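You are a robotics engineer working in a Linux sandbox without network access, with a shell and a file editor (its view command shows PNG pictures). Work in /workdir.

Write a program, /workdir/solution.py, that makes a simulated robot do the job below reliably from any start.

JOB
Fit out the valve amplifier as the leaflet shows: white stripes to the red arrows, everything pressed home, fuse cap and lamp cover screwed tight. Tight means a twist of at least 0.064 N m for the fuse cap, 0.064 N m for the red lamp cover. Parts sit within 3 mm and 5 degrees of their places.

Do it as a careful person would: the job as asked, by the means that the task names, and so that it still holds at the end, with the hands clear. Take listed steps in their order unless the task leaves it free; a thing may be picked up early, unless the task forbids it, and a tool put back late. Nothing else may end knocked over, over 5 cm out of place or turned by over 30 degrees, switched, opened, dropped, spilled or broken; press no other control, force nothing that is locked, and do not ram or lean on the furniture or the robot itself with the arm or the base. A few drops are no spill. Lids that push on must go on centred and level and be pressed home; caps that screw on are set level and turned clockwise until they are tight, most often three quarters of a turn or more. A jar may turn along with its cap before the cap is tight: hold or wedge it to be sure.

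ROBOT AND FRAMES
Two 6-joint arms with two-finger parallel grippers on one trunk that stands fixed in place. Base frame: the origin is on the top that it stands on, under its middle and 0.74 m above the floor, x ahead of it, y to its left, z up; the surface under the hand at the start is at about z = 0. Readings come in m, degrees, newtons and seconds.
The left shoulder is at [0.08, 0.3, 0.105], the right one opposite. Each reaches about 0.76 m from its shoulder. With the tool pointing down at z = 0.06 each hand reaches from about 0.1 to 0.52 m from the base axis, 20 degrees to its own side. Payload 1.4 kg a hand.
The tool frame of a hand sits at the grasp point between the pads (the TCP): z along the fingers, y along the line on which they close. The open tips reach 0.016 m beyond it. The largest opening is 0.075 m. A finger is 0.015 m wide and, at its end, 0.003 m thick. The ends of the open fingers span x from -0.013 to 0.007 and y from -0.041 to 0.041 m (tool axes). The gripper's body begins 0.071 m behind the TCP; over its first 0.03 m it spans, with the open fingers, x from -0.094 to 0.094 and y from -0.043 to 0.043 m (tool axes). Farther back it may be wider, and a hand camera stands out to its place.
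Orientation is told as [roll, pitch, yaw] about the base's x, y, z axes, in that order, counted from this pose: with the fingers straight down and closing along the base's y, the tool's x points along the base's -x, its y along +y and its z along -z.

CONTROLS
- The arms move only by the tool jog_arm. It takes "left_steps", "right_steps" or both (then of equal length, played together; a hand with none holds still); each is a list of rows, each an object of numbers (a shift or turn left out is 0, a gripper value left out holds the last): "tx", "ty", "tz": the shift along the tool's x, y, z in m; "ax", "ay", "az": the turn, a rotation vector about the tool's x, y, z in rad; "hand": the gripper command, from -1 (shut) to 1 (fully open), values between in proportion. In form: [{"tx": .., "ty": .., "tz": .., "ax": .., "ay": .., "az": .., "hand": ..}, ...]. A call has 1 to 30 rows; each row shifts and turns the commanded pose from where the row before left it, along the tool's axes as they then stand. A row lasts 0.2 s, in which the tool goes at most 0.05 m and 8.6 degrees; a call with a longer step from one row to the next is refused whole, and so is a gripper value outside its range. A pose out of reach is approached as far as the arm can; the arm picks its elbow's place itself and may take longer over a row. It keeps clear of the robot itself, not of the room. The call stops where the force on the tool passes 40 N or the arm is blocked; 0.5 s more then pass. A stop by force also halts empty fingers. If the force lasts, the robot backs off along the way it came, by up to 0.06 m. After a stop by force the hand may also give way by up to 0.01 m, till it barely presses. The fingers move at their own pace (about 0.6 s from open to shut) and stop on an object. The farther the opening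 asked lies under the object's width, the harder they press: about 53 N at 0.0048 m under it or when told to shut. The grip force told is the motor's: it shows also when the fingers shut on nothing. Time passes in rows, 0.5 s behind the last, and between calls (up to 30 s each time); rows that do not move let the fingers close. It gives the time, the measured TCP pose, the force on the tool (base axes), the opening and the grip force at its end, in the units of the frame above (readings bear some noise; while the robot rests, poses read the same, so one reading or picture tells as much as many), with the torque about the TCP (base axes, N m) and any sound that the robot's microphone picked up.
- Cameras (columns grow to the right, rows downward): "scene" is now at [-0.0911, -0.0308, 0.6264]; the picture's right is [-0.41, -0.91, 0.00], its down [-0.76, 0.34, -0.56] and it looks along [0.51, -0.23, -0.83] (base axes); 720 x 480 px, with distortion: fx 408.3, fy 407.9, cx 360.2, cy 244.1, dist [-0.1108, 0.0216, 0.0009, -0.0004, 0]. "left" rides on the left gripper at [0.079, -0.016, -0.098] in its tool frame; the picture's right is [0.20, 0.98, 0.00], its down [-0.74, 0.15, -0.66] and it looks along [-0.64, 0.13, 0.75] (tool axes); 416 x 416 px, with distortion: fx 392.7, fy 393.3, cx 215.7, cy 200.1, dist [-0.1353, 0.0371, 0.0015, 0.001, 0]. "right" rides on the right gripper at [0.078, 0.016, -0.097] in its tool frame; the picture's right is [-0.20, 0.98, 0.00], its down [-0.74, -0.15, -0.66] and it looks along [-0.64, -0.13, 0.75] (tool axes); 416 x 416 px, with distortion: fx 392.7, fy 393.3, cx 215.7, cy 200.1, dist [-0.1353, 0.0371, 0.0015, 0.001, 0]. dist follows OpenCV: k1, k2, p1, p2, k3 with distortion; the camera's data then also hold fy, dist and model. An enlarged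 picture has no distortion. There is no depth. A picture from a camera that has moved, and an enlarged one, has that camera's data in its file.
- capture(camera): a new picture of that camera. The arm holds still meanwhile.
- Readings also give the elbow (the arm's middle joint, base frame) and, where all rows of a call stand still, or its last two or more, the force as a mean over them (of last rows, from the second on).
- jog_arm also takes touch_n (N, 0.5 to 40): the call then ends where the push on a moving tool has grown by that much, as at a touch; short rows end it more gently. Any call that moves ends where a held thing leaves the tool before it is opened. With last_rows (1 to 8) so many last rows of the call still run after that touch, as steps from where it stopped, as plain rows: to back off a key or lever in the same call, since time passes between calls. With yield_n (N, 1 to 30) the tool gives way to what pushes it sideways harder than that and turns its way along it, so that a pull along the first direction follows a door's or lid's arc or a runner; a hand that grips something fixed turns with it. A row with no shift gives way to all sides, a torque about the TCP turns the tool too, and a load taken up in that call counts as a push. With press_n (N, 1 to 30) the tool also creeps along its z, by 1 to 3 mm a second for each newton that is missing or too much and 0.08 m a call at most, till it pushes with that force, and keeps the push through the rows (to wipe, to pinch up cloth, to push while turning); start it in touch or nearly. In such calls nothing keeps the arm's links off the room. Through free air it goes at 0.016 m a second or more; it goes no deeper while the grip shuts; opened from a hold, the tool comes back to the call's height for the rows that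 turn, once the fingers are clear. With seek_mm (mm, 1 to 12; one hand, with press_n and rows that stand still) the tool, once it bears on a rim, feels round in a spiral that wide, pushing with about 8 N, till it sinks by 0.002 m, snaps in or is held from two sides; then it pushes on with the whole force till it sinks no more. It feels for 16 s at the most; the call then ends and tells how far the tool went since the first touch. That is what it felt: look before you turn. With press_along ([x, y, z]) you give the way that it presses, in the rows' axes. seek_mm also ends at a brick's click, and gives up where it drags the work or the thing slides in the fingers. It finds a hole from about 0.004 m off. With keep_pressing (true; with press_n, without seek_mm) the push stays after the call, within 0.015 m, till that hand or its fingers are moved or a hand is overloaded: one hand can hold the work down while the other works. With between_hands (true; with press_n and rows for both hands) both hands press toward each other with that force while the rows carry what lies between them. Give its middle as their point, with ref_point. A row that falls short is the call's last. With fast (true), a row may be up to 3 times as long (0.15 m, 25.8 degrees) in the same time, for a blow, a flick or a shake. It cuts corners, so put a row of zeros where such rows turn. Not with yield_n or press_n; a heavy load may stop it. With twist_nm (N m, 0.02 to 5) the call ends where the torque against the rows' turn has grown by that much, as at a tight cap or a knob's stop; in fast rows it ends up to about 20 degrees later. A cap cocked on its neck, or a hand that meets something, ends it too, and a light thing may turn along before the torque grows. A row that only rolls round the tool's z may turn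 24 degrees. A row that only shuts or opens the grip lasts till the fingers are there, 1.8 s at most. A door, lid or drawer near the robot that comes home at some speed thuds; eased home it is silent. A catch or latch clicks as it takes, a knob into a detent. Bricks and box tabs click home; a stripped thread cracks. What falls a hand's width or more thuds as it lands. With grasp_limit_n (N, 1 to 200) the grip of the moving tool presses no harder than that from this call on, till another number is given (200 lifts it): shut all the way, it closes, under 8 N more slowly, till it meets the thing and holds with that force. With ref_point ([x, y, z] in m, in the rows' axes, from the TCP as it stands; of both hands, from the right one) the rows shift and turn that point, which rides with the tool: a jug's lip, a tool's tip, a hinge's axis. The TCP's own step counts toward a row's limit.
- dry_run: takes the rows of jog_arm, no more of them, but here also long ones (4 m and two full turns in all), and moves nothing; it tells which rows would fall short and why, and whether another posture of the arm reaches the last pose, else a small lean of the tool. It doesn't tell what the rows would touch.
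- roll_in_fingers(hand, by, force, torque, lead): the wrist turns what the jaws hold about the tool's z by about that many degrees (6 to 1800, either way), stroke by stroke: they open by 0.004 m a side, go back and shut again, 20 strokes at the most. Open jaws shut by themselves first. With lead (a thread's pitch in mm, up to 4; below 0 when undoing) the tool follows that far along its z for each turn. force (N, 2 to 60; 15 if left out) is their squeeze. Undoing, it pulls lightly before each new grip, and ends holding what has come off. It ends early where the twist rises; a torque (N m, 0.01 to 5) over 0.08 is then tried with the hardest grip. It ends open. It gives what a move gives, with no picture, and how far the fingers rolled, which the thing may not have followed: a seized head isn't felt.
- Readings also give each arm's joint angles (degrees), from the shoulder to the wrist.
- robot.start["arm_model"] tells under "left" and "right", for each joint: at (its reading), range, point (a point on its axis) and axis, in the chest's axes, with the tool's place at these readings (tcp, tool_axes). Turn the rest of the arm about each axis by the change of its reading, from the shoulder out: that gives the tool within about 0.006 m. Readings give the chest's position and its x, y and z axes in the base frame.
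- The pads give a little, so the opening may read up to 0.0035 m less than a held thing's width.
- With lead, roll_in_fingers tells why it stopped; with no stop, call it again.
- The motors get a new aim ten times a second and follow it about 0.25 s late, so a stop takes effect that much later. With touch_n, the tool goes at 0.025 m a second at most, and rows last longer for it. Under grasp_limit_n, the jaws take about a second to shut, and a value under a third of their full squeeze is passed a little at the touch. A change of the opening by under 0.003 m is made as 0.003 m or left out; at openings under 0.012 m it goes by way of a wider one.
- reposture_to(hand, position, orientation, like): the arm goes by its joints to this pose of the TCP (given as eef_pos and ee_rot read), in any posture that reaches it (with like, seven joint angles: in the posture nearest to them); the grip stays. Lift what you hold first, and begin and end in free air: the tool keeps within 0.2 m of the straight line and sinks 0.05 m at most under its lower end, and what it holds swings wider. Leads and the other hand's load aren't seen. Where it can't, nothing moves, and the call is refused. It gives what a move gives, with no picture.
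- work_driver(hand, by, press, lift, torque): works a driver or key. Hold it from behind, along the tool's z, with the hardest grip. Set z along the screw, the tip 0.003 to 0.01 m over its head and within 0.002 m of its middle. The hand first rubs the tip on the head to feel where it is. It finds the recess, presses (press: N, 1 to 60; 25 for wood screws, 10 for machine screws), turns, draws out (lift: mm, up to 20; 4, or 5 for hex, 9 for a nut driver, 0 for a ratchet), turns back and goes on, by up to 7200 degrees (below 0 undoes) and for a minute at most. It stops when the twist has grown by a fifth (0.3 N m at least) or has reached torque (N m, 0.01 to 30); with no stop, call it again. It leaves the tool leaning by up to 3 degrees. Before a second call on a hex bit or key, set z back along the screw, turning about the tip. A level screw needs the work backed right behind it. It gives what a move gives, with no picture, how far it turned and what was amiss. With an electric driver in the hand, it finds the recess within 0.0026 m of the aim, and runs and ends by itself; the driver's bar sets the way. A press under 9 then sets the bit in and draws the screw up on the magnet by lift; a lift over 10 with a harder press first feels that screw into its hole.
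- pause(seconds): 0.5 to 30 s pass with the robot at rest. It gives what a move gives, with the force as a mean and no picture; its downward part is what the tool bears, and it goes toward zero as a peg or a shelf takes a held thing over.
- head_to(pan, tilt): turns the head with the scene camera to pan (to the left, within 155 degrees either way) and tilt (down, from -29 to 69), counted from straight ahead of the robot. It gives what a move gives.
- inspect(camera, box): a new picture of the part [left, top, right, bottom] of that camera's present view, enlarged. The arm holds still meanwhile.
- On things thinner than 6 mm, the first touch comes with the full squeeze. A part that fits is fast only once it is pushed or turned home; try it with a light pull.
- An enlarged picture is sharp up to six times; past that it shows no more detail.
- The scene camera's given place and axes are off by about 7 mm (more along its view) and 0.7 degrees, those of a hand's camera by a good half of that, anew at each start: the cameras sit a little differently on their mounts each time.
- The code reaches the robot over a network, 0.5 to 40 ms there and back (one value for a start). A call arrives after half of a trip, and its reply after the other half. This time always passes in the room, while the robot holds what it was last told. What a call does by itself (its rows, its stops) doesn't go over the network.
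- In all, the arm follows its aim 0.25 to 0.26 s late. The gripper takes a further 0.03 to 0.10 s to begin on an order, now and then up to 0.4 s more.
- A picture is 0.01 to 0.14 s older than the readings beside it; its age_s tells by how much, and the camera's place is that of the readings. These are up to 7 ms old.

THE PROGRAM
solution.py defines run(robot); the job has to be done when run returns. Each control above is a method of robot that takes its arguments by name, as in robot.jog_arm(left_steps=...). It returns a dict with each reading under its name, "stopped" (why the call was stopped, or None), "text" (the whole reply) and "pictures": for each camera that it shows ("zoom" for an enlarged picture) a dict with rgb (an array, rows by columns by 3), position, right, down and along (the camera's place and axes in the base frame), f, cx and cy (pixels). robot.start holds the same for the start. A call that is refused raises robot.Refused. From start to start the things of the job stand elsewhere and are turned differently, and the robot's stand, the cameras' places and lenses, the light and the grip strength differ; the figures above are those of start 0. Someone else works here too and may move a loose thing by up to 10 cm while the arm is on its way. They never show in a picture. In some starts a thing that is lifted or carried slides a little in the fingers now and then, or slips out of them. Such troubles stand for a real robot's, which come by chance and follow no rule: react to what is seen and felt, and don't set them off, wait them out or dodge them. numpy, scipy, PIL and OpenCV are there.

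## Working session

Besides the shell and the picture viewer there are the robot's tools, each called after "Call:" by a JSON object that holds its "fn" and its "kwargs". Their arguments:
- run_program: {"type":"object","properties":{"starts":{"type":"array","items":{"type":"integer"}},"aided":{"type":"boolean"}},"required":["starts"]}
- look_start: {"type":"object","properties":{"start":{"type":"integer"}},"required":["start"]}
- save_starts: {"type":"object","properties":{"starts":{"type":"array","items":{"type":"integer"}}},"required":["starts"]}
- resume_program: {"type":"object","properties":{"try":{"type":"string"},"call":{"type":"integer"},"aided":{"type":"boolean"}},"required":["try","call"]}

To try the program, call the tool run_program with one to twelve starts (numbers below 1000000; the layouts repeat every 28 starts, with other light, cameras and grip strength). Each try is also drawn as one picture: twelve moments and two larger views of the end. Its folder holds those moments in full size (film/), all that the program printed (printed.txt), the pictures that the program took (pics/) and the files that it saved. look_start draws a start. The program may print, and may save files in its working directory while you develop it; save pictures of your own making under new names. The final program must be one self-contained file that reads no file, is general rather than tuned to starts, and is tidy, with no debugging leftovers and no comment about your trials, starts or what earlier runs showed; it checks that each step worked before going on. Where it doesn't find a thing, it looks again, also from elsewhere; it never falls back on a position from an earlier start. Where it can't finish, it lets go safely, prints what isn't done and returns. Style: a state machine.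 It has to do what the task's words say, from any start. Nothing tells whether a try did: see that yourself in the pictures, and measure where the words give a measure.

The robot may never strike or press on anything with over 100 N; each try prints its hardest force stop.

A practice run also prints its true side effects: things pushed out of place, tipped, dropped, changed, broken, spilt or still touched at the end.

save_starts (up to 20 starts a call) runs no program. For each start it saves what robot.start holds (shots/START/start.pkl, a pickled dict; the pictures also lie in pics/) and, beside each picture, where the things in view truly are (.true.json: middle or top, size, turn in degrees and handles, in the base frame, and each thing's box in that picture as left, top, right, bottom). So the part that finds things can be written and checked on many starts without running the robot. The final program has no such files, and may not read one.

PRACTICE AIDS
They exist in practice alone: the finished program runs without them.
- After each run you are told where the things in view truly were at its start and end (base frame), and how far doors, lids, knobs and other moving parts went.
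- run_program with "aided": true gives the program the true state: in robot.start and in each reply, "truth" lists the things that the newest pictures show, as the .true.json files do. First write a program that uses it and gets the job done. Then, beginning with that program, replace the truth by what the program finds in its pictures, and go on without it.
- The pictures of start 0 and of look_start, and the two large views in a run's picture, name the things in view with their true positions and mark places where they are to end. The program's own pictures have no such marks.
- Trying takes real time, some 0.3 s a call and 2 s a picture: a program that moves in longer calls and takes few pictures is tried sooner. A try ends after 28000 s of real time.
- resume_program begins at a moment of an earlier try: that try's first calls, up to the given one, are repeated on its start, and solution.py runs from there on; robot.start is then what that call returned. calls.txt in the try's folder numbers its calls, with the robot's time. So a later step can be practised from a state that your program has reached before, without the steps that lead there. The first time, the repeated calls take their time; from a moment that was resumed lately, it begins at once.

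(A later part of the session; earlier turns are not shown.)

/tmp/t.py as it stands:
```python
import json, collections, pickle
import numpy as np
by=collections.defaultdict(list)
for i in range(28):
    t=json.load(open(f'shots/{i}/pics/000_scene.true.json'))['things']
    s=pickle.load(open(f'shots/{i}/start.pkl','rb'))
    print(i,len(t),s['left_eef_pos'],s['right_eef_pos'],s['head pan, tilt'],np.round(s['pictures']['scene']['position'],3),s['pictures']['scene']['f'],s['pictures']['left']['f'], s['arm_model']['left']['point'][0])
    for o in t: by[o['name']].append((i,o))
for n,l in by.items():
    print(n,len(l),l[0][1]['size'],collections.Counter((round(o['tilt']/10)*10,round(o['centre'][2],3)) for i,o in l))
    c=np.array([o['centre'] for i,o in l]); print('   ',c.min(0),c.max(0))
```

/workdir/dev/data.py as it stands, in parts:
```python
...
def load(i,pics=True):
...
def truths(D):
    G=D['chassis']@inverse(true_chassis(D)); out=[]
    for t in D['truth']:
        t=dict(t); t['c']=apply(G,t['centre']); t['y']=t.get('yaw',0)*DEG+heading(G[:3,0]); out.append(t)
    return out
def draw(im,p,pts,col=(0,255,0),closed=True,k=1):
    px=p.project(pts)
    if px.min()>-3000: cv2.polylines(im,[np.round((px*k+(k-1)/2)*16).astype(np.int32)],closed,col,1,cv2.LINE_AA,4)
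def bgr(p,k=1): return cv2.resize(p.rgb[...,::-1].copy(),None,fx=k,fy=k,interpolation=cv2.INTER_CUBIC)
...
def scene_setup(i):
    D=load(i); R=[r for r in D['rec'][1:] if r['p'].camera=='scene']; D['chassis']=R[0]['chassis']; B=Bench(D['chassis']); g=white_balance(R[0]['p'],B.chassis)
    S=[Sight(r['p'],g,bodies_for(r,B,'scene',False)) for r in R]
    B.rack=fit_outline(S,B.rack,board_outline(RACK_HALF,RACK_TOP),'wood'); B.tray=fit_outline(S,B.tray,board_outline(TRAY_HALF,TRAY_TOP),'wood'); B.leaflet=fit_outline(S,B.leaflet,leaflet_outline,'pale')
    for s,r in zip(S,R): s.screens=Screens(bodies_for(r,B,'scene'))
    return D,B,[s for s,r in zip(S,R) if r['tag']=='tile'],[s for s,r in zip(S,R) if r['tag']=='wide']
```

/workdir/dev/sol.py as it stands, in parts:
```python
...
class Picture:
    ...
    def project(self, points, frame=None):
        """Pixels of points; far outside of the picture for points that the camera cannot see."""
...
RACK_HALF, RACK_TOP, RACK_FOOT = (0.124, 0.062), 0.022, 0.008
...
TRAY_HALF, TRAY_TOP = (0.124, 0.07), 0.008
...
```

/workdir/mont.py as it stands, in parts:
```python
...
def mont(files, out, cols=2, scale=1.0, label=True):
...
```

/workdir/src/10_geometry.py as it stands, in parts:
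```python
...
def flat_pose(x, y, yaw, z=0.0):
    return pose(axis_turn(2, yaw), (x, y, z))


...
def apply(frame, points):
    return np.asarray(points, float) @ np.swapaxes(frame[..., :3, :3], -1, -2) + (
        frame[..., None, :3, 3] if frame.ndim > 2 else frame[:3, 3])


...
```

```bash
cd /workdir; cat src/50_parts.py src/60_vision.py
```

```text
# ----------------------------------------------------------------------------
# The parts and the bench
# ----------------------------------------------------------------------------

MM = 0.001


@dataclass(eq=False)
class Kind:
    """A sort of part, round about its z, with the foot at z = 0. The tables are in mm.

    body:     (height, radius) along its outside
    look:     (height, radius, colour) along the surface that shows, each colour for the stretch up to there
    mark:     colour and height of the patch by which it is spotted
    stripe:   the heights between which its white stripe lies
    """

    name: str
    body: list
    look: list
    mark: tuple
    stripe: tuple = None

    def __post_init__(self):
        self.heights, self.radii = np.array(self.body).T * MM
        self.length, self.radius = self.heights[-1], self.radii.max()

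    def radius_at(self, height):
        return np.interp(height, self.heights, self.radii)


def valve(name, colour, base_top, glass, plates):
    """A valve: pins, a striped base, and clear glass with grey plates and a silvered dome inside."""
    low, high, radius = plates
    top = glass[-1][0]
    look = [(2, 0, None), (2, 9.8, None), (14, 9.8, None), (14, 14.2, colour), (base_top, 14.2, colour), (base_top, 5, None),
            (low, 5, None), (low, radius, "grey"), (high, radius, "grey"), (high, 5, "grey"), (top - 9, 5, None),
            (top - 9, 10, None), (top - 4, 8, "grey"), (top - 2, 0, "grey")]
    return Kind(name, [(0, 10), (13.9, 10), (14, 14.2), (base_top, 14.2)] + glass, look, (colour, 24), (17, base_top - 2))


TALL = valve("tall valve", "black", 33, [(37, 16), (90, 16), (97, 12), (100, 5)], (43, 81, 10.5))
RECTIFIER = valve("rectifier valve", "red", 36, [(78, 19.5), (96, 13), (106, 12.5), (112, 5)], (47, 92, 9.5))
SHORT = valve("short valve", "brown", 33, [(35, 13.6), (67, 13.6), (73, 10), (76, 4)], (43, 58, 9.5))
CAPACITOR = Kind("blue capacitor", [(0, 10), (13.9, 10), (14, 14.2), (27.9, 14.2), (28, 17), (80, 17), (82, 15)],
                 [(2, 0, None), (2, 9.8, None), (14, 9.8, None), (14, 14.2, "black"), (28, 14.2, "black"), (28, 16, "blue"),
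                  (29, 17, "blue"), (80, 17, "blue"), (82, 15, "blue"), (82, 13.5, "blue"), (82, 0, "metal")], ("blue", 55), (16, 26))
SHIELD = Kind("valve shield", [(0, 17.5), (68, 17.2), (70, 15.5)],
              [(68, 0, None), (68, 16.3, "grey"), (0, 16.5, "inside"), (0, 17.5, "metal"), (68, 17.2, "metal"), (70, 15.5, "metal"),
               (70, 6, "metal"), (70, 0, "inside")], ("metal", 35))
KNOB = Kind("cream knob", [(0, 11.5), (2.9, 11.5), (3, 9.6), (17, 8.3)],
            [(9, 0, None), (9, 3, None), (0, 3, None), (0, 11.5, "cream"), (3, 11.5, "cream"), (3, 9.6, "cream"),
             (16, 8.4, "cream"), (17, 7.6, "cream"), (17, 0, "cream")], ("cream", 10))
COVER = Kind("red lamp cover", [(0, 10), (14, 10), (14.1, 8.8), (23, 8.2), (25, 5)],
             [(20, 0, None), (20, 7, "dark red"), (0, 7, "dark red"), (0, 10, "red"), (14, 10, "red"), (14, 8.8, "red"),
              (22.5, 8, "red"), (24.3, 5, "red"), (25, 0, "red")], ("red", 12))
CAP = Kind("fuse cap", [(0, 10), (18, 10)],
           [(15, 0, None), (15, 7, "black"), (0, 7, "black"), (0, 10, "black"), (17, 10, "black"), (18, 9, "black"), (18, 0, "black")],
           ("black", 9))
BULB = Kind("pilot bulb", [(0, 4.3), (12, 4.3), (22, 4.6), (26, 2)],
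            [(0, 0, None), (0, 4.3, "brass"), (12, 4.3, "brass"), (14, 4.6, "cream"), (22, 4.6, "cream"), (24.8, 3.2, "cream"),
             (26, 0, "cream")], ("cream", 20))
FUSE = Kind("white fuse", [(0, 3), (32, 3)],
            [(0, 0, None), (0, 3.1, "grey"), (6, 3.1, "grey"), (6, 2.9, None), (26, 2.9, "pale"), (26, 3.1, None), (32, 3.1, "grey"),
             (32, 0, "grey")], ("pale", 22))
KINDS = [CAPACITOR, SHIELD, RECTIFIER, SHORT, TALL, KNOB, COVER, CAP, BULB, FUSE]

STRIPE_ANGLES = np.arange(180) * 2 * DEG


@dataclass(eq=False)
class Part:
    """A part; the x of its frame points to where its stripe is or most likely is."""

    kind: Kind
    frame: np.ndarray
    quality: float = 0.0
    fitted: bool = False
    stripe_seen: bool = False
    no_stripe: np.ndarray = field(default_factory=lambda: np.zeros(len(STRIPE_ANGLES), bool))

    def point(self, height):
        return apply(self.frame, (0, 0, height))

    @property
    def middle(self):
        return self.point(self.kind.length / 2)

    @property
    def stands(self):
        return abs(self.frame[2, 2]) > 0.8

    def solids(self):
        kind = self.kind
        if kind.stripe:
            return [cylinder(self.frame, 0.0142, 0.002, 0.04), cylinder(self.frame, kind.radius, 0.028, kind.length)]
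        return [cylinder(self.frame, kind.radius, 0, kind.length)]

    def spheres(self):
        """Spheres (x, y, z, radius) that fill the part, in its own frame."""
        kind, spheres = self.kind, []
        ball = min(kind.radius / 2, 0.006)
        for height in np.linspace(ball, kind.length - ball, 2 + int(kind.length / 0.022)):
            out = max(kind.radius_at(height) - ball, 0)
            spheres += [(out * np.cos(a), out * np.sin(a), height, ball) for a in np.arange(6) * np.pi / 3]
        return np.array(spheres)


FUSE_HOLDER, LAMP_HOLDER = (-0.0635, -0.086), (-0.0635, -0.148)
RACK_HALF, RACK_TOP, RACK_FOOT = (0.124, 0.062), 0.022, 0.008
RACK_HOLES = [(x, y) for x in (-0.093, -0.031, 0.031, 0.093) for y in (-0.031, 0.031)]
TRAY_HALF, TRAY_TOP = (0.124, 0.07), 0.008
FUSE_STANDS = [(-0.092, 0.042), (-0.092, -0.006)]
LEAFLET_LEAN, LEAFLET_HEIGHT, LEAFLET_HALF = 30 * DEG, 0.305, 0.21
MAT = (-0.42, -0.5), (0.375, 0.62)


class Bench:
    """The chassis, what stands round it, and the parts that are known."""

    def __init__(self, chassis):
        self.chassis, self.parts = chassis, []
        self.rack, self.tray = chassis @ flat_pose(0.02, 0.288, 0), chassis @ flat_pose(0.02, -0.3, 0)
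        self.leaflet = chassis @ flat_pose(0.18, -0.002, 0)

    def fixtures(self):
        """What both hides things and stands in the way."""
        chassis = self.chassis
        sheet = self.leaflet @ pose(axis_turn(1, LEAFLET_LEAN))
        return trunk_solids() + [
            box(chassis, (-0.091, -0.192, -0.1), (0.099, 0.188, DECK_Z)),
            box(chassis, (0.042, -0.181, 0), (0.087, -0.093, 0.124)), box(chassis, (0.042, 0.131, 0), (0.091, 0.184, 0.105)),
            cylinder(chassis, 0.0095, 0, 0.073, FUSE_HOLDER), cylinder(chassis, 0.0066, 0, 0.08, FUSE_HOLDER),
            cylinder(chassis, 0.0095, 0, 0.0615, LAMP_HOLDER), cylinder(chassis, 0.0066, 0, 0.068, LAMP_HOLDER),
            box(self.rack, (-RACK_HALF[0], -RACK_HALF[1], -0.1), (*RACK_HALF, RACK_TOP)),
            box(self.tray, (-TRAY_HALF[0], -TRAY_HALF[1], -0.1), (*TRAY_HALF, TRAY_TOP)),
            box(sheet, (0, -LEAFLET_HALF, 0), (0.004, LEAFLET_HALF, LEAFLET_HEIGHT)),
            cylinder(chassis, 0.085, -0.1, 0.05, (0.095, 0.505))] + [
            cylinder(self.tray, 0.009, 0, 0.02, stand) for stand in FUSE_STANDS]

    def obstacles(self, without=()):
        chassis = self.chassis
        room = [box(chassis, (-1, MAT[0][1] - 0.2, 0), (1, MAT[0][1] - 0.005, 1.5)), box(chassis, (MAT[1][0], -1, 0), (0.6, 1.5, 1.5)),
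                box(self.leaflet, (0.06, -LEAFLET_HALF, 0), (0.2, LEAFLET_HALF, 0.1)),
                box(chassis, (0.1, 0.68, 0), (0.4, 1.2, 0.28)), cylinder(chassis, 0.06, 0, 0.075, (0.095, 0.505))]
        shafts = [cylinder(chassis, 0.003, 0, 0.069, shaft) for shaft in SHAFTS]
        return self.fixtures() + room + shafts + [solid for part in self.parts if part not in without for solid in part.solids()]

    def off_tray(self, points):
        """How far points lie beside the tray."""
        return np.linalg.norm(np.maximum(abs(apply(inverse(self.tray), points)[..., :2]) - TRAY_HALF, 0), axis=-1)

    def stood(self, kind, place, upright=True):
        """The foot and axis of a part that stands at that place."""
        if kind.stripe and np.all(abs(apply(inverse(self.rack), place)[:2]) < RACK_HALF):
            ground = RACK_FOOT
        else:
            ground = TRAY_TOP if self.off_tray(place) == 0 else 0.0
        return np.array([*place[:2], ground if upright else ground + kind.length]), UP if upright else -UP

    def laid(self, kind, middles, headings):
        """Feet and axes of a part that has come to lie at these places, on the mat, the tray or both."""
        level = np.stack([np.cos(headings), np.sin(headings), 0 * headings], -1)
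        along = np.union1d(kind.heights, np.linspace(0, kind.length, 9)) - kind.length / 2
        radii = kind.radius_at(along + kind.length / 2)
        beside = self.off_tray(middles[..., None, :] + along[:, None] * level[..., None, :])
        least = np.maximum(radii, np.where(beside < radii, TRAY_TOP + np.sqrt(np.maximum(radii ** 2 - beside ** 2, 0)), 0))
        rises = np.arange(-12, 12.1, 1.0) * DEG
        middle_z = (least[..., None, :] - rises[:, None] * along).max(-1)
        rise = rises[np.argmin(middle_z + 1e-4 * abs(rises), -1)]
        axes = unit(level + rise[..., None] * UP)
        return middles * (1, 1, 0) + middle_z.min(-1)[..., None] * UP - axes * kind.length / 2, axes


# ----------------------------------------------------------------------------
# Finding the parts in pictures
# ----------------------------------------------------------------------------

DECK_COLOUR = np.array([123, 130, 140])
PALETTE = {
    "mat": [(44, 62, 90), (24, 34, 52), (62, 84, 118)],
    "wood": [(175, 145, 106), (120, 96, 66)],
    "blue": [(34, 75, 185), (22, 48, 120), (70, 110, 220)],
    "black": [(32, 32, 34), (18, 18, 20), (46, 45, 48)],
    "brown": [(132, 75, 54), (80, 44, 32)],
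    "red": [(180, 35, 38), (110, 18, 20), (215, 70, 75)],
    "cloth": [(135, 55, 55), (80, 32, 32)],
    "cream": [(181, 178, 163), (130, 126, 112), (210, 210, 205)],
    "metal": [(150, 152, 164), (100, 103, 112), (215, 218, 235)],
    "smoke": [(58, 66, 78), (72, 76, 84)],
    "brass": [(150, 120, 60), (90, 70, 36)],
}
BLENDS = {"grey": ("black", "smoke", "metal"), "inside": ("black", "smoke"), "dark red": ("red", "black", "brown"), "pale": ("cream", "metal")}
COLOURS = list(PALETTE) + list(BLENDS)
VIEW_STEP, FACE_SAMPLES, EDGE_SAMPLES = 10 * DEG, 110, 130


def colour_place(rgb):
    """Coordinates in which shading moves a colour little."""
    log = np.log(np.asarray(rgb, np.float32) + 8)
    return np.stack([log[..., 0] - log[..., 1], log[..., 2] - log[..., 1], 0.25 * log.mean(-1)], -1) / 0.06


@functools.cache
def colour_table():
    """For each colour of 64 steps a channel, how much it is of each named colour (0 to 255)."""
    places = colour_place(np.indices((64, 64, 64)).reshape(3, -1).T * 4 + 2)
    misses = np.array([np.min([np.sum((places - shade) ** 2, 1) for shade in colour_place(shades)], 0) for shades in PALETTE.values()])
    shares = np.exp((misses.min(0) - misses) / (2 + misses.min(0)))
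    shares = dict(zip(PALETTE, shares / shares.sum(0)))
    return np.array([255 * sum(shares[name] for name in BLENDS.get(colour, [colour])) for colour in COLOURS]).astype(np.uint8)


def white_balance(picture, chassis):
    """Gains that give the bare deck its own colour, or None where too little of it shows."""
    deck = [(x, y, DECK_Z) for x in (-0.027, 0.03) for y in np.arange(-0.08, 0.125, 0.005)]
    pixels = picture.project(apply(chassis, deck))
    colours = sample(cv2.blur(picture.rgb, (5, 5)), pixels)[picture.holds(pixels, 3)].astype(float)
    if len(colours) < 20:
        return None
    return DECK_COLOUR / np.median(colours[colours.sum(1) > 0.75 * np.percentile(colours.sum(1), 80)], axis=0)


class Sight:
    """A picture sorted by colour, with the known things that stand in its way."""

    def __init__(self, picture, gains, bodies):
        self.picture, self.eye, self.screens = picture, picture.frame[:3, 3], Screens(bodies)
        self.rgb = cv2.GaussianBlur(picture.rgb * np.float32(gains), (0, 0), 0.7)
        steps = np.minimum(self.rgb, 255).astype(np.int32) >> 2
        self.shares = colour_table()[:, steps @ (4096, 64, 1)].reshape(-1, picture.size[0])
        self.tones = np.sqrt(self.rgb)

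    def layer(self, colour):
        height = self.picture.size[1]
        return self.shares[COLOURS.index(colour) * height:][:height]

    def share(self, pixels, colours):
        """How much the pixels are of these colours, which are given by their numbers."""
        inside = np.clip(pixels, 0, self.picture.size - 1)
        inside[..., 1] += colours * self.picture.size[1]
        return sample(self.shares, inside) / np.float32(255)

    def sees(self, points):
        return self.picture.holds(self.picture.project(points), 2) & ~self.screens.hide(self.eye, points)

    def edge_scores(self, points, outward, colours, width):
        """How clearly a colour ends at these points."""
        step = outward * max(width, 1.3 * self.picture.scale_at(points.reshape(-1, 3)[0]))
        inner, outer = self.picture.project(points - step), self.picture.project(points + step)
        contrast = np.linalg.norm(sample(self.tones, inner) - sample(self.tones, outer), axis=-1)
        inner_share = self.share(inner, colours)
        return 0.5 * (inner_share - self.share(outer, colours)) + 0.5 * np.tanh(contrast / 2.5) * (0.4 + 0.6 * inner_share)


@functools.cache
def part_view(kind, step):
    """Samples of a part as seen from its +x side, at so many steps from its axis.

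    Each row holds a point, the outward way there and the colour's number; first come samples of faces, then of edges.
    """
    cell = kind.length / 200
    rings = []
    for (z0, r0, _), (z1, r1, colour) in zip(kind.look, kind.look[1:]):
        count = 2 + int(np.hypot(z1 - z0, r1 - r0) * MM / cell * 1.5)
        rings += [(z * MM, r * MM, COLOURS.index(colour) if colour else -1) for z, r in np.linspace((z0, r0), (z1, r1), count)]
    z, radius, colours = np.array(rings).T[..., None]
    around = np.linspace(0, 2 * np.pi, int(10 * kind.radius / cell))
    table = np.stack(np.broadcast_arrays(radius * np.cos(around), radius * np.sin(around), z, colours), -1).reshape(-1, 4)
    axes = axis_turn(1, step * VIEW_STEP)
    seen = table[:, :3] @ axes
    order = np.argsort(seen[:, 2], kind="stable")
    cells = np.round((seen[order, :2] - seen[:, :2].min(0)) / cell).astype(int) + 6
    index = np.full(cells.max(0) + 7, -1)
    index[cells[:, 0], cells[:, 1]] = order
    labels = np.where(index < 0, -2, table[index, 3])
    faces, edges = [], []
    for colour in np.unique(labels[labels >= 0]):
        patch = cv2.medianBlur((labels == colour).astype(np.uint8), 3)
        rim = (patch > cv2.erode(patch, np.ones((3, 3)))) & (cv2.dilate((labels == -1).astype(np.uint8), np.ones((5, 5))) == 0)
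        slope = unit(-np.stack(np.gradient(cv2.GaussianBlur(patch.astype(np.float32), (0, 0), 2)), -1)) @ axes.T[:2]
        faces.append(np.insert(table[index[labels == colour]], [3, 3, 3], 0, axis=1))
        if COLOURS[int(colour)] != "grey" or not kind.stripe:
            rim &= labels == colour
            edges.append(np.column_stack([table[index[rim], :3] + 0.4 * cell * slope[rim], slope[rim], table[index[rim], 3]]))
    chance = np.random.default_rng(step)
    return np.concatenate([chance.choice(np.concatenate(rows), count, replace=sum(map(len, rows)) < count)
                           for rows, count in ((faces, FACE_SAMPLES), (edges or faces, EDGE_SAMPLES))])


def agreement(sight, kind, feet, axes, width, alike=True):
    """How well poses of a part agree with a picture, and how much of each shows; poses that are alike share one view."""
    toward = unit(sight.eye - feet - axes * kind.length / 2)
    side = unit(np.cross(axes, toward))
    steps = np.round(np.arccos(np.clip(np.sum(toward * axes, -1), -1, 1)) / VIEW_STEP).astype(int)
    view = np.array([part_view(kind, step) for step in (steps[:1] if alike else steps)])
    turns = np.stack([np.cross(side, axes), side, axes], -2)
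    points, colours = feet[:, None] + view[..., :3] @ turns, view[..., 6]
    faces, edges = np.s_[:, :FACE_SAMPLES], np.s_[:, FACE_SAMPLES:]
    shows = sight.sees(points[:len(view)])
    face_scores = (1.5 * sight.share(sight.picture.project(points[faces]), colours[faces]) - 0.5) * shows[faces]
    edge_scores = sight.edge_scores(points[edges], view[edges][..., 3:6] @ turns, colours[edges], width) * shows[edges]
    return 0.4 * face_scores.mean(1) + 0.6 * edge_scores.mean(1), 0.4 * shows[faces].mean(1) + 0.6 * shows[edges].mean(1)


def climb(score, spread, rounds=7, count=70):
    """The offsets that score best, by drawing ever closer round the best so far; the score is also told how close."""
    chance, best, spread = np.random.default_rng(0), np.zeros(len(spread)), np.diag(spread)
    for turn in range(rounds):
        draws = chance.normal(size=(count // 2, len(best))) @ spread
        draws = best + np.concatenate([0 * draws[:1], draws, -draws])
        leaders = draws[np.argsort(-score(draws, 0.6 ** turn))[:count // 8]]
        best = leaders.mean(0)
        spread = np.linalg.cholesky(0.7 * np.atleast_2d(np.cov(leaders.T)) + 0.22 * spread.T @ spread).T
    return best


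def fit_part(sights, kind, poses, spread, reach, rounds=7):
    """The best foot and axis among those that a function makes of offsets, with the score and the share that shows."""
    def score(offsets, closeness):
        feet, axes = poses(offsets)
        stray = 0.002 * np.sum((offsets / spread) ** 2, 1)
        return sum(agreement(sight, kind, feet, axes, reach * closeness)[0] for sight in sights) - stray

    feet, axes = poses(climb(score, spread, rounds)[None])
    scores, shown = np.sum([agreement(sight, kind, feet, axes, 0.0008) for sight in sights], 0)[:, 0]
    return feet[0], axes[0], scores, shown


def fit_resting(sights, bench, kind, foot, axis, reach):
    """Fits a part that stands or lies about there."""
    middle = foot + axis * kind.length / 2
    if abs(axis[2]) > 0.8:
        def poses(offsets):
            return foot + np.pad(offsets, ((0, 0), (0, 1))), np.tile(axis, (len(offsets), 1))
        return fit_part(sights, kind, poses, [reach, reach], reach / 2)

    def poses(offsets):
        return bench.laid(kind, middle + offsets * (1, 1, 0), heading(axis) + offsets[:, 2])
    return fit_part(sights, kind, poses, [reach, reach, 2.5 * reach / kind.length], reach / 2)


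def quality_of(score, shown):
    """A score that forgives what is hidden, but only in part."""
    return score / (0.85 * shown + 0.15 * max(shown, 1))


def spots(sight, bench, kind):
    """Pixels round which a picture has the kind's mark colour, where a loose part may be."""
    picture, layer = sight.picture, sight.layer(kind.mark[0])
    level = picture.on_level(picture.size / 2, kind.radius)[0]
    size = max(3, int(0.8 * min(kind.radius, 0.011) / min(picture.scale_at(level), 0.002)) | 1)
    patches = cv2.GaussianBlur(layer, (0, 0), size / 2.5).astype(np.float32) + cv2.GaussianBlur(layer.astype(np.float32), (0, 0), size) / 2
    rows, columns = np.nonzero((patches == cv2.dilate(patches, np.ones((3 * size, 3 * size)))) & (patches > 150))
    pixels = np.column_stack([columns, rows]).astype(float)
    if not len(pixels):
        return pixels
    places = picture.on_level(pixels, max(kind.radius, kind.mark[1] * MM / 2) + 0.008)
    on_mat = np.all((apply(inverse(bench.chassis), places)[:, :2] > MAT[0]) & (apply(inverse(bench.chassis), places)[:, :2] < MAT[1]), 1)
    return pixels[on_mat & sight.sees(places + unit(sight.eye - places) * kind.radius)]


def explain(sight, bench, kind, pixel, solids):
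    """The part that best explains a spot of its mark colour, or None."""
    mark = kind.mark[1] * MM
    sides = np.arange(24) * 15 * DEG
    level = np.column_stack([np.cos(sides), np.sin(sides), 0 * sides])
    place = sight.picture.on_level(pixel, kind.radius)[0]
    place = sight.picture.on_level(pixel, kind.radius + TRAY_TOP * (bench.off_tray(place) == 0))[0]
    slides = (-0.014, 0, 0.014) if kind in (SHIELD, CAPACITOR) else (0,)
    middles = np.concatenate([place + level * (kind.length / 2 - mark + slide) for slide in slides])
    feet, axes = bench.laid(kind, middles, np.tile(sides, len(slides)))
    for upright in (True, False) if kind in (SHIELD, KNOB, CAPACITOR) else (True,):
        for height in (mark - kind.length / 4, mark, mark + kind.length / 4):
            ground = bench.stood(kind, sight.picture.on_level(pixel, height)[0])[0][2]
            foot, axis = bench.stood(kind, sight.picture.on_level(pixel, ground + height)[0], upright)
            feet, axes = np.vstack([feet, foot]), np.vstack([axes, axis])
    scores, shown = agreement(sight, kind, feet, axes, 0.25 * kind.radius, alike=False)
    cores = feet[:, None] + axes[:, None] * np.array([0.35, 0.5, 0.8])[:, None] * kind.length
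    scores[gaps(solids, cores, 0.5 * kind.radius, floor=False) < 0] = -1
    fits = []
    while len(fits) < 3 and scores.max() > 0.05:
        best = np.argmax(scores)
        if scores[best] < 0.3 * shown[best] or fits and scores[best] < 0.55 * fits[0][2]:
            break
        fits.append(fit_resting([sight], bench, kind, feet[best], axes[best], 0.3 * kind.radius + 0.001))
        scores[axes @ axes[best] > 0.8] = -1
    if not fits:
        return None
    foot, axis, score, shown = max(fits, key=lambda fit: fit[2])
    return Part(kind, along_axis(axis, foot), quality_of(score, shown))


def find_parts(sights, bench, kind, least):
    """The parts of a kind that show and are not yet known, best first."""
    solids = bench.obstacles()
    seeds = [(np.max(abs(pixel / sight.picture.size - 0.5)), sight, pixel) for sight in sights for pixel in spots(sight, bench, kind)]
    found = []
    for _, sight, pixel in sorted(seeds, key=lambda seed: seed[0]):
        ray = sight.picture.on_level(pixel, 0)
        if not Screens([solid.corners() for part in found for solid in part.solids()]).hide(sight.eye, ray)[0]:
            part = explain(sight, bench, kind, pixel, solids)
            if part and part.quality > least:
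                found.append(part)
    return sorted(found, key=lambda part: -part.quality)


def fit_outline(sights, frame, corners_for, colour):
    """Shifts and turns a flat-standing thing until its outline, which depends on the eye, meets the pictures."""
    shares = np.linspace(0.06, 0.94, 24)[:, None, None]

    def score(offsets, closeness):
        frames = frame @ pose(axis_turn(2, offsets[:, 2]), offsets * (1, 1, 0))
        total = 0
        for sight in sights:
            starts, ends, outward = corners_for(apply(inverse(frame), sight.eye))
            points = apply(frames, (starts + shares * (ends - starts)).reshape(-1, 3))
            shows = sight.sees(points[0])
            if shows.any():
                ways = np.tile(outward, (len(shares), 1))[shows] @ frame[:3, :3].T
                total = total + sight.edge_scores(points[:, shows], ways, COLOURS.index(colour), 0.02 * closeness).sum(1)
        return total - 0.01 * np.sum(offsets ** 2, 1)

    return frame @ flat_pose(*climb(score, [0.018, 0.018, 3 * DEG], 9))


def board_outline(half, top):
    def corners_for(eye):
        outward = np.array([(1, 0, 0), (0, 1, 0), (-1, 0, 0), (0, -1, 0)])
        middles, sideways = outward * (*half, 0), np.cross(UP, outward) * (*half, 0)
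        middles[:, 2] = np.where(np.sum((eye - middles) * outward, 1) > 0, 0, top)
        return middles - sideways, middles + sideways, outward
    return corners_for


def leaflet_outline(eye):
    rise = axis_turn(1, LEAFLET_LEAN)[:, 2]
    left, right = np.array([0, LEAFLET_HALF, 0]), np.array([0, -LEAFLET_HALF, 0])
    top = rise * LEAFLET_HEIGHT
    return (np.array([left, right, left, left + top]), np.array([left + top, right + top, right, right + top]),
            np.array([(0, 1, 0), (0, -1, 0), -rise, rise]))
```

```bash
cd /workdir; cat dev/data.py dev/e6.py dev/exp.py build.sh mont.py; ls /tmp/w
```

```text
import sys,glob,pickle,time,warnings; sys.path.insert(0,'/workdir/dev'); sys.path.insert(0,'/workdir'); warnings.simplefilter('ignore')
from sol import *
from mont import mont
np.set_printoptions(precision=1,suppress=True,linewidth=200)
def thaw(d):
    p=Picture.__new__(Picture); p.__dict__.update(d); p.rgb=cv2.imdecode(d['rgb'],1); return p
def load(i,pics=True):
    f=[f for n in (14,15,16,17) for f in glob.glob(f'/workdir/runs/0{n}_start{i}/rec.pkl')][-1]
    D=pickle.load(open(f,'rb')); T={}
    for r in D['rec']:
        if pics: r['p']=thaw(r['pic'])
        for t in r['truth']:
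            if 'centre' in t and not any(u['name']==t['name'] and np.linalg.norm(np.subtract(u['centre'],t['centre']))<.01 for u in T.values()): T[len(T)]=t
    D['truth']=list(T.values()); D['chassis']=D['rec'][-1]['chassis']; D['start']=pickle.load(open(f'/workdir/shots/{i}/start.pkl','rb'))
    return D
def true_chassis(D):
    t=[t for t in D['truth'] if t['name']=='amplifier chassis']
    if t: return flat_pose(*t[0]['centre'][:2],(t[0]['yaw']+90)*DEG)@pose(place=(-.0045,.002,0))
    return flat_pose(.3405,-.278,0)
def truths(D):
    G=D['chassis']@inverse(true_chassis(D)); out=[]
    for t in D['truth']:
        t=dict(t); t['c']=apply(G,t['centre']); t['y']=t.get('yaw',0)*DEG+heading(G[:3,0]); out.append(t)
    return out
def draw(im,p,pts,col=(0,255,0),closed=True,k=1):
    px=p.project(pts)
    if px.min()>-3000: cv2.polylines(im,[np.round((px*k+(k-1)/2)*16).astype(np.int32)],closed,col,1,cv2.LINE_AA,4)
def bgr(p,k=1): return cv2.resize(p.rgb[...,::-1].copy(),None,fx=k,fy=k,interpolation=cv2.INTER_CUBIC)
def bodies_for(r,bench,cam,fx=True):
    b=[s.corners() for s in bench.fixtures()] if fx else [s.corners() for s in trunk_solids()+bench.fixtures()[5:8]]
    for S in SIDES:
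        if S!=cam: b+=[s.corners() for s in arm_solids(S,r['joints'][S])]
        b+=finger_corners(tool_pose(S,r['joints'][S]),r['width'][S])
    return b
def scene_setup(i):
    D=load(i); R=[r for r in D['rec'][1:] if r['p'].camera=='scene']; D['chassis']=R[0]['chassis']; B=Bench(D['chassis']); g=white_balance(R[0]['p'],B.chassis)
    S=[Sight(r['p'],g,bodies_for(r,B,'scene',False)) for r in R]
    B.rack=fit_outline(S,B.rack,board_outline(RACK_HALF,RACK_TOP),'wood'); B.tray=fit_outline(S,B.tray,board_outline(TRAY_HALF,TRAY_TOP),'wood'); B.leaflet=fit_outline(S,B.leaflet,leaflet_outline,'pale')
    for s,r in zip(S,R): s.screens=Screens(bodies_for(r,B,'scene'))
    return D,B,[s for s,r in zip(S,R) if r['tag']=='tile'],[s for s,r in zip(S,R) if r['tag']=='wide']
import sys; sys.path.insert(0,'/workdir/dev')
from exp import *
def fixtures(ch):
    lean=ch@pose(axis_turn(1,38*DEG),(0.185,0,0))
    return [box(ch,(-.091,-.192,0),(.099,.188,.085)),box(ch,(.04,-.183,0),(.09,-.09,.125)),box(ch,(.04,.13,0),(.092,.185,.106)),
      box(lean,(0,-.187,0),(.01,.187,.35)),box(ch,(-1,-.7,0),(1,-.505,1.5)),box(ch,(.375,-1,0),(.6,1.5,1.5)),box(ch,(-.03,.38,0),(.22,.63,.08)),box(ch,(-.13,.21,0),(.16,.37,.125)),box(ch,(-1,-1,0),(1,1,.06))]+trunk_solids()
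PARK=np.array([0,-45,100,20,90,0])*DEG
def move(rig,S,q,solids):
    O='left' if S=='right' else 'right'
    R=Router(S,solids+arm_solids(O,rig.joints(O)),hand_spheres(S,rig.aim[S])); t=time.time()
    route=R.route(rig.joints(S),q); rows=R.rows(route); t1=time.time()-t; c=rig.reply['clock']
    try: r=rig.jog(S,rows,fast=True)
    except Trouble as e: L('TROUBLE',e,route/DEG,rig.joints(S)/DEG); return
    pass; L('move',S,len(route),len(rows),'plan %.2f sim %.1f'%(t1,r['clock']-c),r['stopped'],(rig.joints(S)-q)/DEG,extra(r)[:200])
def views(rig,S,point,solids):
    az,el,roll,d=[a.ravel() for a in np.meshgrid(np.arange(0,360,20)*DEG,np.array([5,20,35,48])*DEG,np.arange(0,360,15)*DEG,[.22,.28,.36])]
    turn=axis_turn(2,az)@axis_turn(1,el)@axis_turn(2,roll)@TOOL_DOWN
    cams=pose(turn,point-turn[:,:,2]*d[:,None]+turn[:,:,1]*d[:,None]*.12)
    q=joints_for(S,cams@inverse(rig.calibration.mount(S))); ok=joint_margin(q)>6*DEG
    q,cams,d,el=q[ok],cams[ok],d[ok],el[ok]
    ok=Router(S,solids,hand_spheres(S,.075)).gaps(q)>.03
    return q[ok],cams[ok],d[ok],el[ok]
def run(robot):
    rig=Rig(robot); C=rig.calibration; C.place_chassis(*find_chassis(rig.lenses['scene'])); rec=[]
    last={}
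    call=rig.call
    def spy(control,**k):
        r=call(control,**k)
        if control in('capture','inspect'): last['t']=r['truth']
        return r
    rig.call=spy
    def keep(tag,p,**k):
        if p is None: return
        q=Picture.__new__(Picture); q.__dict__.update(p.__dict__); q.rgb=cv2.imencode('.png',p.rgb)[1]
        rec.append(dict(tag=tag,pic=q.__dict__,truth=last['t'],joints={s:rig.joints(s) for s in SIDES},read={s:rig.read_joints(s) for s in SIDES},width={s:rig.width(s) for s in SIDES},chassis=C.chassis,**k))
    for S in SIDES: move(rig,S,PARK,fixtures(C.chassis))
    keep('wide',rig.turn_head(C.chassis[:3,3])); p=rig.look_closely('scene',apply(C.chassis,[[x,y,.055] for x in(-.09,.09) for y in(-.17,.17)])); L('scene',C.take_in(p,.025)); keep('chassis',p)
    sol=fixtures(C.chassis)
    for y in np.arange(-.39,.6,.225):
        keep('wide',rig.turn_head(apply(C.chassis,[0,y,0])))
        for x in (-.23,0,.24):
            cell=apply(C.chassis,[[x+u,y+v,.02] for u in(-.12,.12) for v in(-.1125,.1125)])
            keep('tile',rig.look_closely('scene',cell,.05),cell=cell)
    for S in SIDES:
        done=[]
        for y in (.1,-.1,.05,-.05,0,0):
            q,cams,d,el=views(rig,S,apply(C.chassis,[.06 if len(done)<2 else 0,y,.055]),sol)
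            if not len(q): L('no view'); continue
            if len(done)<2: cost=el/DEG/10+d*10+sweep(q,rig.joints(S))/15+(cams[:,0,3]<C.chassis[0,3]+.06)
            else: cost=d*10+el/DEG/30-np.min([np.minimum(abs(q-o)[:,3:],50*DEG).sum(1) for o in done],0)/(30*DEG)+sweep(q,rig.joints(S))/10
            k=np.argmin(cost); done.append(q[k]); move(rig,S,q[k],sol); p=rig.look(S); n=C.take_in(p,.025); L('cal',S,len(q),n,q[k]/DEG,d[k],el[k]/DEG); keep('cal',p,n=n)
        move(rig,S,PARK,sol)
    pickle.dump(dict(rec=rec,state=C.state,cov=C.covariance,at=C.at,mount=C.nominal_mount),open('rec.pkl','wb'))
import sys,time,pickle,warnings; sys.path.insert(0,'/workdir/dev'); warnings.simplefilter('ignore')
from sol import *
np.set_printoptions(precision=1,suppress=True,linewidth=200)
_f=open('log.txt','w'); _t=time.time()
def L(*a): print('%4.0f'%(time.time()-_t),*a,file=_f,flush=True)
def extra(r): return ' | '.join(l for l in r['text'].split('\n') if not l.startswith(('left_','right_','chest','head','clock','left joints','right joints','truth')))
def tl(p,yaw=0,tilt=0,side=0,roll=0): return pose(axis_turn(2,yaw*DEG)@axis_turn(1,-tilt*DEG)@axis_turn(0,side*DEG)@axis_turn(2,roll*DEG)@TOOL_DOWN,p)
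def jgo(rig,S,q1,v=.045,w=8,**k):
    if np.ndim(q1)==2: q1=joints_for(S,q1)
    if joint_margin(q1)<0: L('LIMIT',q1/DEG)
    q0=rig.joints(S); n=1
    while True:
        qs=q0+(q1-q0)*np.linspace(0,1,n+1)[:,None]; T=tool_pose(S,qs); d=step_between(T[:-1],T[1:])
        if np.linalg.norm(d[:,:3],axis=1).max()<v and np.linalg.norm(d[:,3:],axis=1).max()<w*DEG: break
        n+=1
    r=rig.jog(S,qs[1:],**k)
    if r['stopped']: L('STOP',r['stopped'])
    return r
def up(rig,S):
    q=rig.joints(S); jgo(rig,S,np.r_[q[0],np.array([-30,85,70,90,0])*DEG])
def park(rig,S,a=-25): up(rig,S); jgo(rig,S,np.array([a,-55,100,70,90,0])*DEG)
def calib(rig,S,n=7):
    rng=np.random.default_rng(0); C=rig.calibration; M=C.nominal_mount[S]
    for roll,side,tilt in [(0,0,10),(-45,-25,0),(-90,0,15),(-40,25,5),(40,-25,15),(90,0,0),(45,25,10)][:n]:
        for k in range(2000):
            look=apply(C.chassis,[rng.uniform(-.04,.03),rng.uniform(-.03,.1),.055]); az=heading(look-arm_root(S))/DEG
            T=tl([0,0,0],az,tilt+rng.uniform(0,k/40),side,roll); T[:3,3]=look-T[:3,:3]@(M[:3,3]+M[:3,2]*rng.uniform(.2,.3+k/5000))
            if joint_margin(joints_for(S,T))>4*DEG and T[2,3]>.15 and T[0,3]<C.chassis[0,3]+.08 and np.hypot(*(T[:2,3]-arm_root(S)[:2]))>.14: break
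        else: continue
        jgo(rig,S,T); L('cal',S,C.take_in(rig.look(S),.025))
def begin(robot,a=(-25,-25)):
    rig=Rig(robot); C=rig.calibration; C.place_chassis(*find_chassis(rig.lenses['scene']))
    for S,x in zip(SIDES,a): park(rig,S,x)
    rig.turn_head(C.chassis[:3,3]); p=rig.look_closely('scene',apply(C.chassis,[[x,y,.055] for x in(-.09,.09) for y in(-.17,.17)])); L('scene',C.take_in(p,.025))
    return rig
def truth(r,name,near=None):
    t=[o for o in r['truth'] if o['name']==name]
    if near is not None: t.sort(key=lambda o:np.linalg.norm(np.array(o['centre'])-near))
    return t[0] if t else None
def tr(r,name,near=None):
    o=truth(r,name,near); return o and (o['centre'],o['yaw'],o['tilt'])
_n=[0]
def save(p,name):
    if p is None: return
    _n[0]+=1; cv2.imwrite('m%02d_%s.png'%(_n[0],name),p.rgb[...,::-1])
def st(rig,S,tag,ref=None,r=None):
    T=rig.tool(S); p=T[:3,3]-(0 if ref is None else ref)
    L(tag,'t=%.0f'%rig.reply['clock'],'p',p*1000,'F',rig.force(S),'tq',np.array(rig.reply[S+'_ft_torque'])*1000,'w %.1f g %.0f'%(rig.width(S)*1000,rig.reply[S+'_grasp_force']),extra(r)[:400] if r else '')
def vert(rig,S): return [float(v) for v in rig.tool(S)[:3,:3].T@-UP]
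def near(rig,pt,name,cam='scene',border=.05):
    lens=rig.lens(cam); px=lens.project(pt); h=max(border/lens.scale_at(pt),20)
    b=[int(max(px[0]-h,0)),int(max(px[1]-h,0)),int(min(px[0]+h,lens.size[0]-1)),int(min(px[1]+h,lens.size[1]-1))]
    r=rig.robot.inspect(camera=cam,box=b); p=Picture(cam,r['pictures']['zoom']); rig.calibration.locate(p)
    return truth(r,name,pt),p
def spy(rig):
    rec=[]; jog=rig.jog
    def j(side,*a,**k):
        r=jog(side,*a,**k); q=np.reshape(a[0],(-1,6))[-1]
        if not r['stopped'] and not k: rec.append((side,rig.calibration.read_joints(side,q),rig.read_joints(side),rig.force(side),np.array(r[side+'_ft_torque'])))
        return r
    rig.jog=j; return rec
def sync(rig,S):
    r=rig.call('reposture_to',hand=S,position=rig.reply[S+'_eef_pos'],orientation=rig.reply[S+'_ee_rot'])
    rig.commanded[S]=read_tool(r,S); return r
KQ=np.array([85,85,85,12,12,12.])
def fpush(rig,S,T,point,force,n=2,**k):
    q=joints_for(S,T); loc=apply(inverse(T),point); J=slopes(lambda x: apply(tool_pose(S,x),loc),q)[1]
    q1=q+J.T@(-UP*force)/KQ; q0=rig.calibration.true_joints(S,joints_for(S,rig.commanded[S]))
    return rig.jog(S,np.r_[q0+(q1-q0)*np.linspace(0,1,n+1)[1:,None],[q1,q1]],**k)
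#!/bin/bash
# build.sh            -> pure solution.py ;  build.sh dev/xxx.py -> dev wrapper as solution.py
cd /workdir; cat src/*.py > dev/sol.py
if [ -n "$1" ]; then cp $1 solution.py; else cp dev/sol.py solution.py; fi
import sys, cv2, numpy as np
def mont(files, out, cols=2, scale=1.0, label=True):
    ims=[]
    for f in files:
        im=cv2.imread(f) if isinstance(f,str) else f
        if scale!=1: im=cv2.resize(im,None,fx=scale,fy=scale,interpolation=cv2.INTER_AREA if scale<1 else cv2.INTER_CUBIC)
        if label and isinstance(f,str): cv2.putText(im,f.split('/')[-1][:-4],(3,14),0,0.45,(0,255,255),1)
        ims.append(im)
    h=max(i.shape[0] for i in ims); w=max(i.shape[1] for i in ims)
    rows=(len(ims)+cols-1)//cols
    M=np.zeros((rows*h,cols*w,3),np.uint8)
    for k,i in enumerate(ims):
        M[(k//cols)*h:(k//cols)*h+i.shape[0],(k%cols)*w:(k%cols)*w+i.shape[1]]=i
    cv2.imwrite(out,M)
if __name__=='__main__':
    mont(sys.argv[4:],sys.argv[1],int(sys.argv[2]),float(sys.argv[3]))
data.py
log.txt
t.py
tips.pkl
```

View /workdir/start0/pics/000_scene.png

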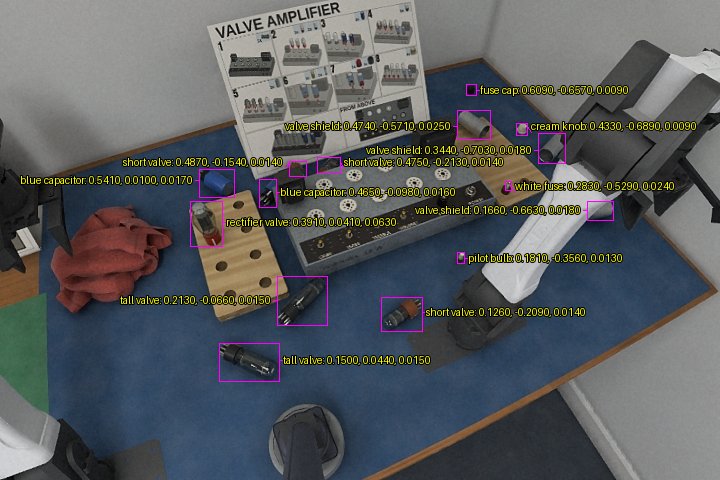

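```bash
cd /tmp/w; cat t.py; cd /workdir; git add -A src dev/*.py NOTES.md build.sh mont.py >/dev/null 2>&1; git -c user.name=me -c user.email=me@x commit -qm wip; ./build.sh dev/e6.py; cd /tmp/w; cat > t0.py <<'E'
from data import *
D=load(0,False)
for t in truths(D): print({k:(np.round(v,3) if k in('c','y') else v) for k,v in t.items() if k not in('box',)})
E
python3 t0.py | cut -c1-260
```

```text
from data import *
for i in (2,3,5,8,11,12,13,14,15,19,24,26):
    t0=time.time(); D,B,S,W=scene_setup(i); T={t['name']:t for t in truths(D)}; o=[]
    for n,F,dx in (('valve rack',B.rack,0),('amplifier parts board',B.tray,0),('amplifier leaflet',B.leaflet,-.0965)):
        t=T[n]; d=inverse(flat_pose(*t['c'][:2],t['y']+np.pi/2)@pose(place=(dx,0,0)))@F; o.append(np.r_[d[:2,3]*1000,heading(d[:3,0])/DEG])
    print(i,*o,apply(inverse(B.tray),T['white fuse']['c'])*1000,'%.1f'%(time.time()-t0))
{'name': 'white fuse', 'centre': [0.283, -0.529, 0.024], 'size': [0.006, 0.006, 0.032], 'yaw': -86.0, 'tilt': 0, 'foot_top_z': [0.008, 0.04], 'c': array([ 0.3, -0.5,  0. ]), 'y': np.float64(-1.502)}
{'name': 'pilot bulb', 'centre': [0.181, -0.356, 0.013], 'size': [0.009, 0.009, 0.026], 'yaw': -17.0, 'tilt': 0, 'foot_top_z': [0.0, 0.026], 'c': array([ 0.2, -0.4,  0. ]), 'y': np.float64(-0.297)}
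{'name': 'tall valve', 'centre': [0.213, -0.066, 0.015], 'size': [0.032, 0.032, 0.1], 'yaw': 26.0, 'tilt': 90, 'foot_top_z': [-0.004, 0.035], 'c': array([ 0.2, -0.1,  0. ]), 'y': np.float64(0.453)}
{'name': 'tall valve', 'centre': [0.15, 0.044, 0.015], 'size': [0.032, 0.032, 0.1], 'yaw': -47.0, 'tilt': 90, 'foot_top_z': [-0.004, 0.035], 'c': array([0.2, 0. , 0. ]), 'y': np.float64(-0.821)}
{'name': 'rectifier valve', 'centre': [0.391, 0.041, 0.063], 'size': [0.039, 0.039, 0.112], 'yaw': -90.0, 'tilt': 0, 'foot_top_z': [0.008, 0.119], 'c': array([0.4, 0. , 0.1]), 'y': np.float64(-1.571)}
{'name': 'blue capacitor', 'centre': [0.541, 0.01, 0.017], 'size': [0.034, 0.034, 0.082], 'yaw': -58.0, 'tilt': 90, 'foot_top_z': [-0.003, 0.037], 'c': array([0.5, 0. , 0. ]), 'y': np.float64(-1.013)}
{'name': 'blue capacitor', 'centre': [0.465, -0.098, 0.016], 'size': [0.034, 0.034, 0.082], 'yaw': -145.0, 'tilt': 90, 'foot_top_z': [-0.004, 0.037], 'c': array([ 0.5, -0.1,  0. ]), 'y': np.float64(-2.531)}
{'name': 'short valve', 'centre': [0.126, -0.209, 0.014], 'size': [0.029, 0.029, 0.076], 'yaw': -171.0, 'tilt': 91, 'foot_top_z': [-0.004, 0.032], 'c': array([ 0.1, -0.2,  0. ]), 'y': np.float64(-2.985)}
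{'name': 'short valve', 'centre': [0.487, -0.154, 0.014], 'size': [0.029, 0.029, 0.076], 'yaw': -94.0, 'tilt': 91, 'foot_top_z': [-0.005, 0.033], 'c': array([ 0.5, -0.2,  0. ]), 'y': np.float64(-1.641)}
{'name': 'short valve', 'centre': [0.475, -0.213, 0.014], 'size': [0.029, 0.029, 0.076], 'yaw': 36.0, 'tilt': 91, 'foot_top_z': [-0.004, 0.032], 'c': array([ 0.5, -0.2,  0. ]), 'y': np.float64(0.628)}
{'name': 'valve shield', 'centre': [0.474, -0.571, 0.025], 'size': [0.035, 0.035, 0.07], 'yaw': -74.0, 'tilt': 91, 'foot_top_z': [0.003, 0.047], 'c': array([ 0.5, -0.6,  0. ]), 'y': np.float64(-1.292)}
{'name': 'valve shield', 'centre': [0.344, -0.703, 0.018], 'size': [0.035, 0.035, 0.07], 'yaw': -149.0, 'tilt': 90, 'foot_top_z': [0.0, 0.035], 'c': array([ 0.4, -0.7,  0. ]), 'y': np.float64(-2.601)}
{'name': 'valve shield', 'centre': [0.166, -0.663, 0.018], 'size': [0.035, 0.035, 0.07], 'yaw': 175.0, 'tilt': 90, 'foot_top_z': [0.0, 0.035], 'c': array([ 0.2, -0.7,  0. ]), 'y': np.float64(3.054)}
{'name': 'fuse cap', 'centre': [0.609, -0.657, 0.009], 'size': [0.02, 0.02, 0.018], 'yaw': 76.0, 'tilt': 0, 'foot_top_z': [0.0, 0.018], 'c': array([ 0.6, -0.7,  0. ]), 'y': np.float64(1.326)}
{'name': 'cream knob', 'centre': [0.433, -0.689, 0.009], 'size': [0.023, 0.023, 0.017], 'yaw': 165.0, 'tilt': 0, 'foot_top_z': [0.0, 0.017], 'c': array([ 0.4, -0.7,  0. ]), 'y': np.float64(2.879)}
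{'name': 'cream knob', 'centre': [0.104, -0.464, 0.009], 'size': [0.023, 0.023, 0.017], 'yaw': -35.0, 'tilt': 0, 'foot_top_z': [0.0, 0.017], 'c': array([ 0.1, -0.5,  0. ]), 'y': np.float64(-0.611)}
{'name': 'red lamp cover', 'centre': [0.13, -0.398, 0.009], 'size': [0.02, 0.02, 0.025], 'yaw': 22.0, 'tilt': 95, 'foot_top_z': [-0.002, 0.02], 'c': array([ 0.1, -0.4,  0. ]), 'y': np.float64(0.383)}
{'name': 'cream knob', 'centre': [0.19, -0.559, 0.009], 'size': [0.023, 0.023, 0.017], 'yaw': -74.0, 'tilt': 0, 'foot_top_z': [0.0, 0.017], 'c': array([ 0.2, -0.6,  0. ]), 'y': np.float64(-1.292)}
{'name': 'cream knob', 'centre': [0.392, -0.563, 0.017], 'size': [0.023, 0.023, 0.017], 'yaw': 74.0, 'tilt': 0, 'foot_top_z': [0.008, 0.025], 'c': array([ 0.4, -0.6,  0. ]), 'y': np.float64(1.291)}
{'name': 'amplifier chassis', 'centre': [0.345, -0.28, 0.062], 'size': [0.38, 0.19, 0.123], 'yaw': -90.0, 'tilt': 0, 'foot_top_z': [0.0, 0.123], 'c': array([ 0.4, -0.3,  0.1]), 'y': np.float64(-1.571)}bash: git: command not found
```

```bash
cd /tmp/w; python3 t.py; cat > t1.py <<'E'
from data import *
ims=[]
for i in (2,3):
    D,B,S,W=scene_setup(i); T={t['name']:t for t in truths(D)}
    for n,F,H,top in (('valve rack',B.rack,RACK_HALF,RACK_TOP),('amplifier parts board',B.tray,TRAY_HALF,TRAY_TOP)):
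        s=min(S,key=lambda s:np.abs(s.picture.project(F[:3,3])/s.picture.size-.5).max()); im=bgr(s.picture)
        t=T[n]; G=flat_pose(*t['c'][:2],t['y']+np.pi/2); print(t['size'],im.shape)
        for X,c in ((F,(0,255,0)),(G,(0,0,255))):
            for z in (0,top): draw(im,s.picture,apply(X,[(a*H[0],b*H[1],z) for a,b in((1,1),(1,-1),(-1,-1),(-1,1))]),c)
        ims.append(im)
mont(ims,'/tmp/a.png',2)
E
rm -f /tmp/a.png; python3 t1.py
```

```text
2 [-2.1 -5.2 -0.2] [ 2.8 -0.   0. ] [ 1.9  0.  -0. ] [-94.8  40.1  24. ] 2.0
3 [-3.8 -0.9  0.1] [ 1.2 -4.   0. ] [ 3.  -0.9 -0.3] [-93.2  45.   24. ] 1.7
5 [-3.1 -6.3 -0.1] [-3.6 -1.1 -0.1] [ 3.1 -0.  -0. ] [-87.6  40.2  24. ] 1.5
8 [-3.2  0.3 -0.1] [ 0.9 -0.9 -0.5] [4.7 1.1 0.8] [-93.3  40.   24. ] 1.5
11 [ 0.8 -5.7 -0.1] [0.9 9.  0.1] [ 3.7 -1.1  0.2] [-92.9  31.2  24. ] 1.5
12 [ 0.3 -0.4 -0.1] [-2.6  0.   0.1] [ 3.  -0.   0.1] [-89.3  40.2  24. ] 1.5
13 [-4.7 -2.1 -0.1] [ 3.6 -3.1 -0. ] [ 3.2 -0.5 -0.2] [-95.6  43.1  24. ] 1.5
14 [-1.9 -4.8 -0.3] [1.2 6.  0.2] [ 3.1 -0.4  0.1] [-93.4  33.9  24. ] 1.5
15 [6.2 3.1 0.4] [-6.4  1.   2.3] [ 2.2  2.4 -0.6] [-84.   42.3  24. ] 1.5
19 [-3.6  4.   0.1] [-2.4  2.4  0.5] [ 3.7 -0.1 -0. ] [-88.9  37.8  24. ] 1.5
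24 [ 0.2 -2.  -0.1] [-0.3  7.1  0.6] [ 3.1 -0.1 -0.4] [-91.8  32.6  24. ] 1.5
26 [ 1.2 -5.8 -0. ] [4.9 8.9 0.6] [ 3.8 -0.5 -0.2] [-97.   30.9  24. ] 1.4
[0.124, 0.248, 0.022] (482, 720, 3)
[0.14, 0.248, 0.02] (482, 720, 3)
[0.124, 0.248, 0.022] (482, 720, 3)
[0.14, 0.248, 0.02] (482, 720, 3)
```

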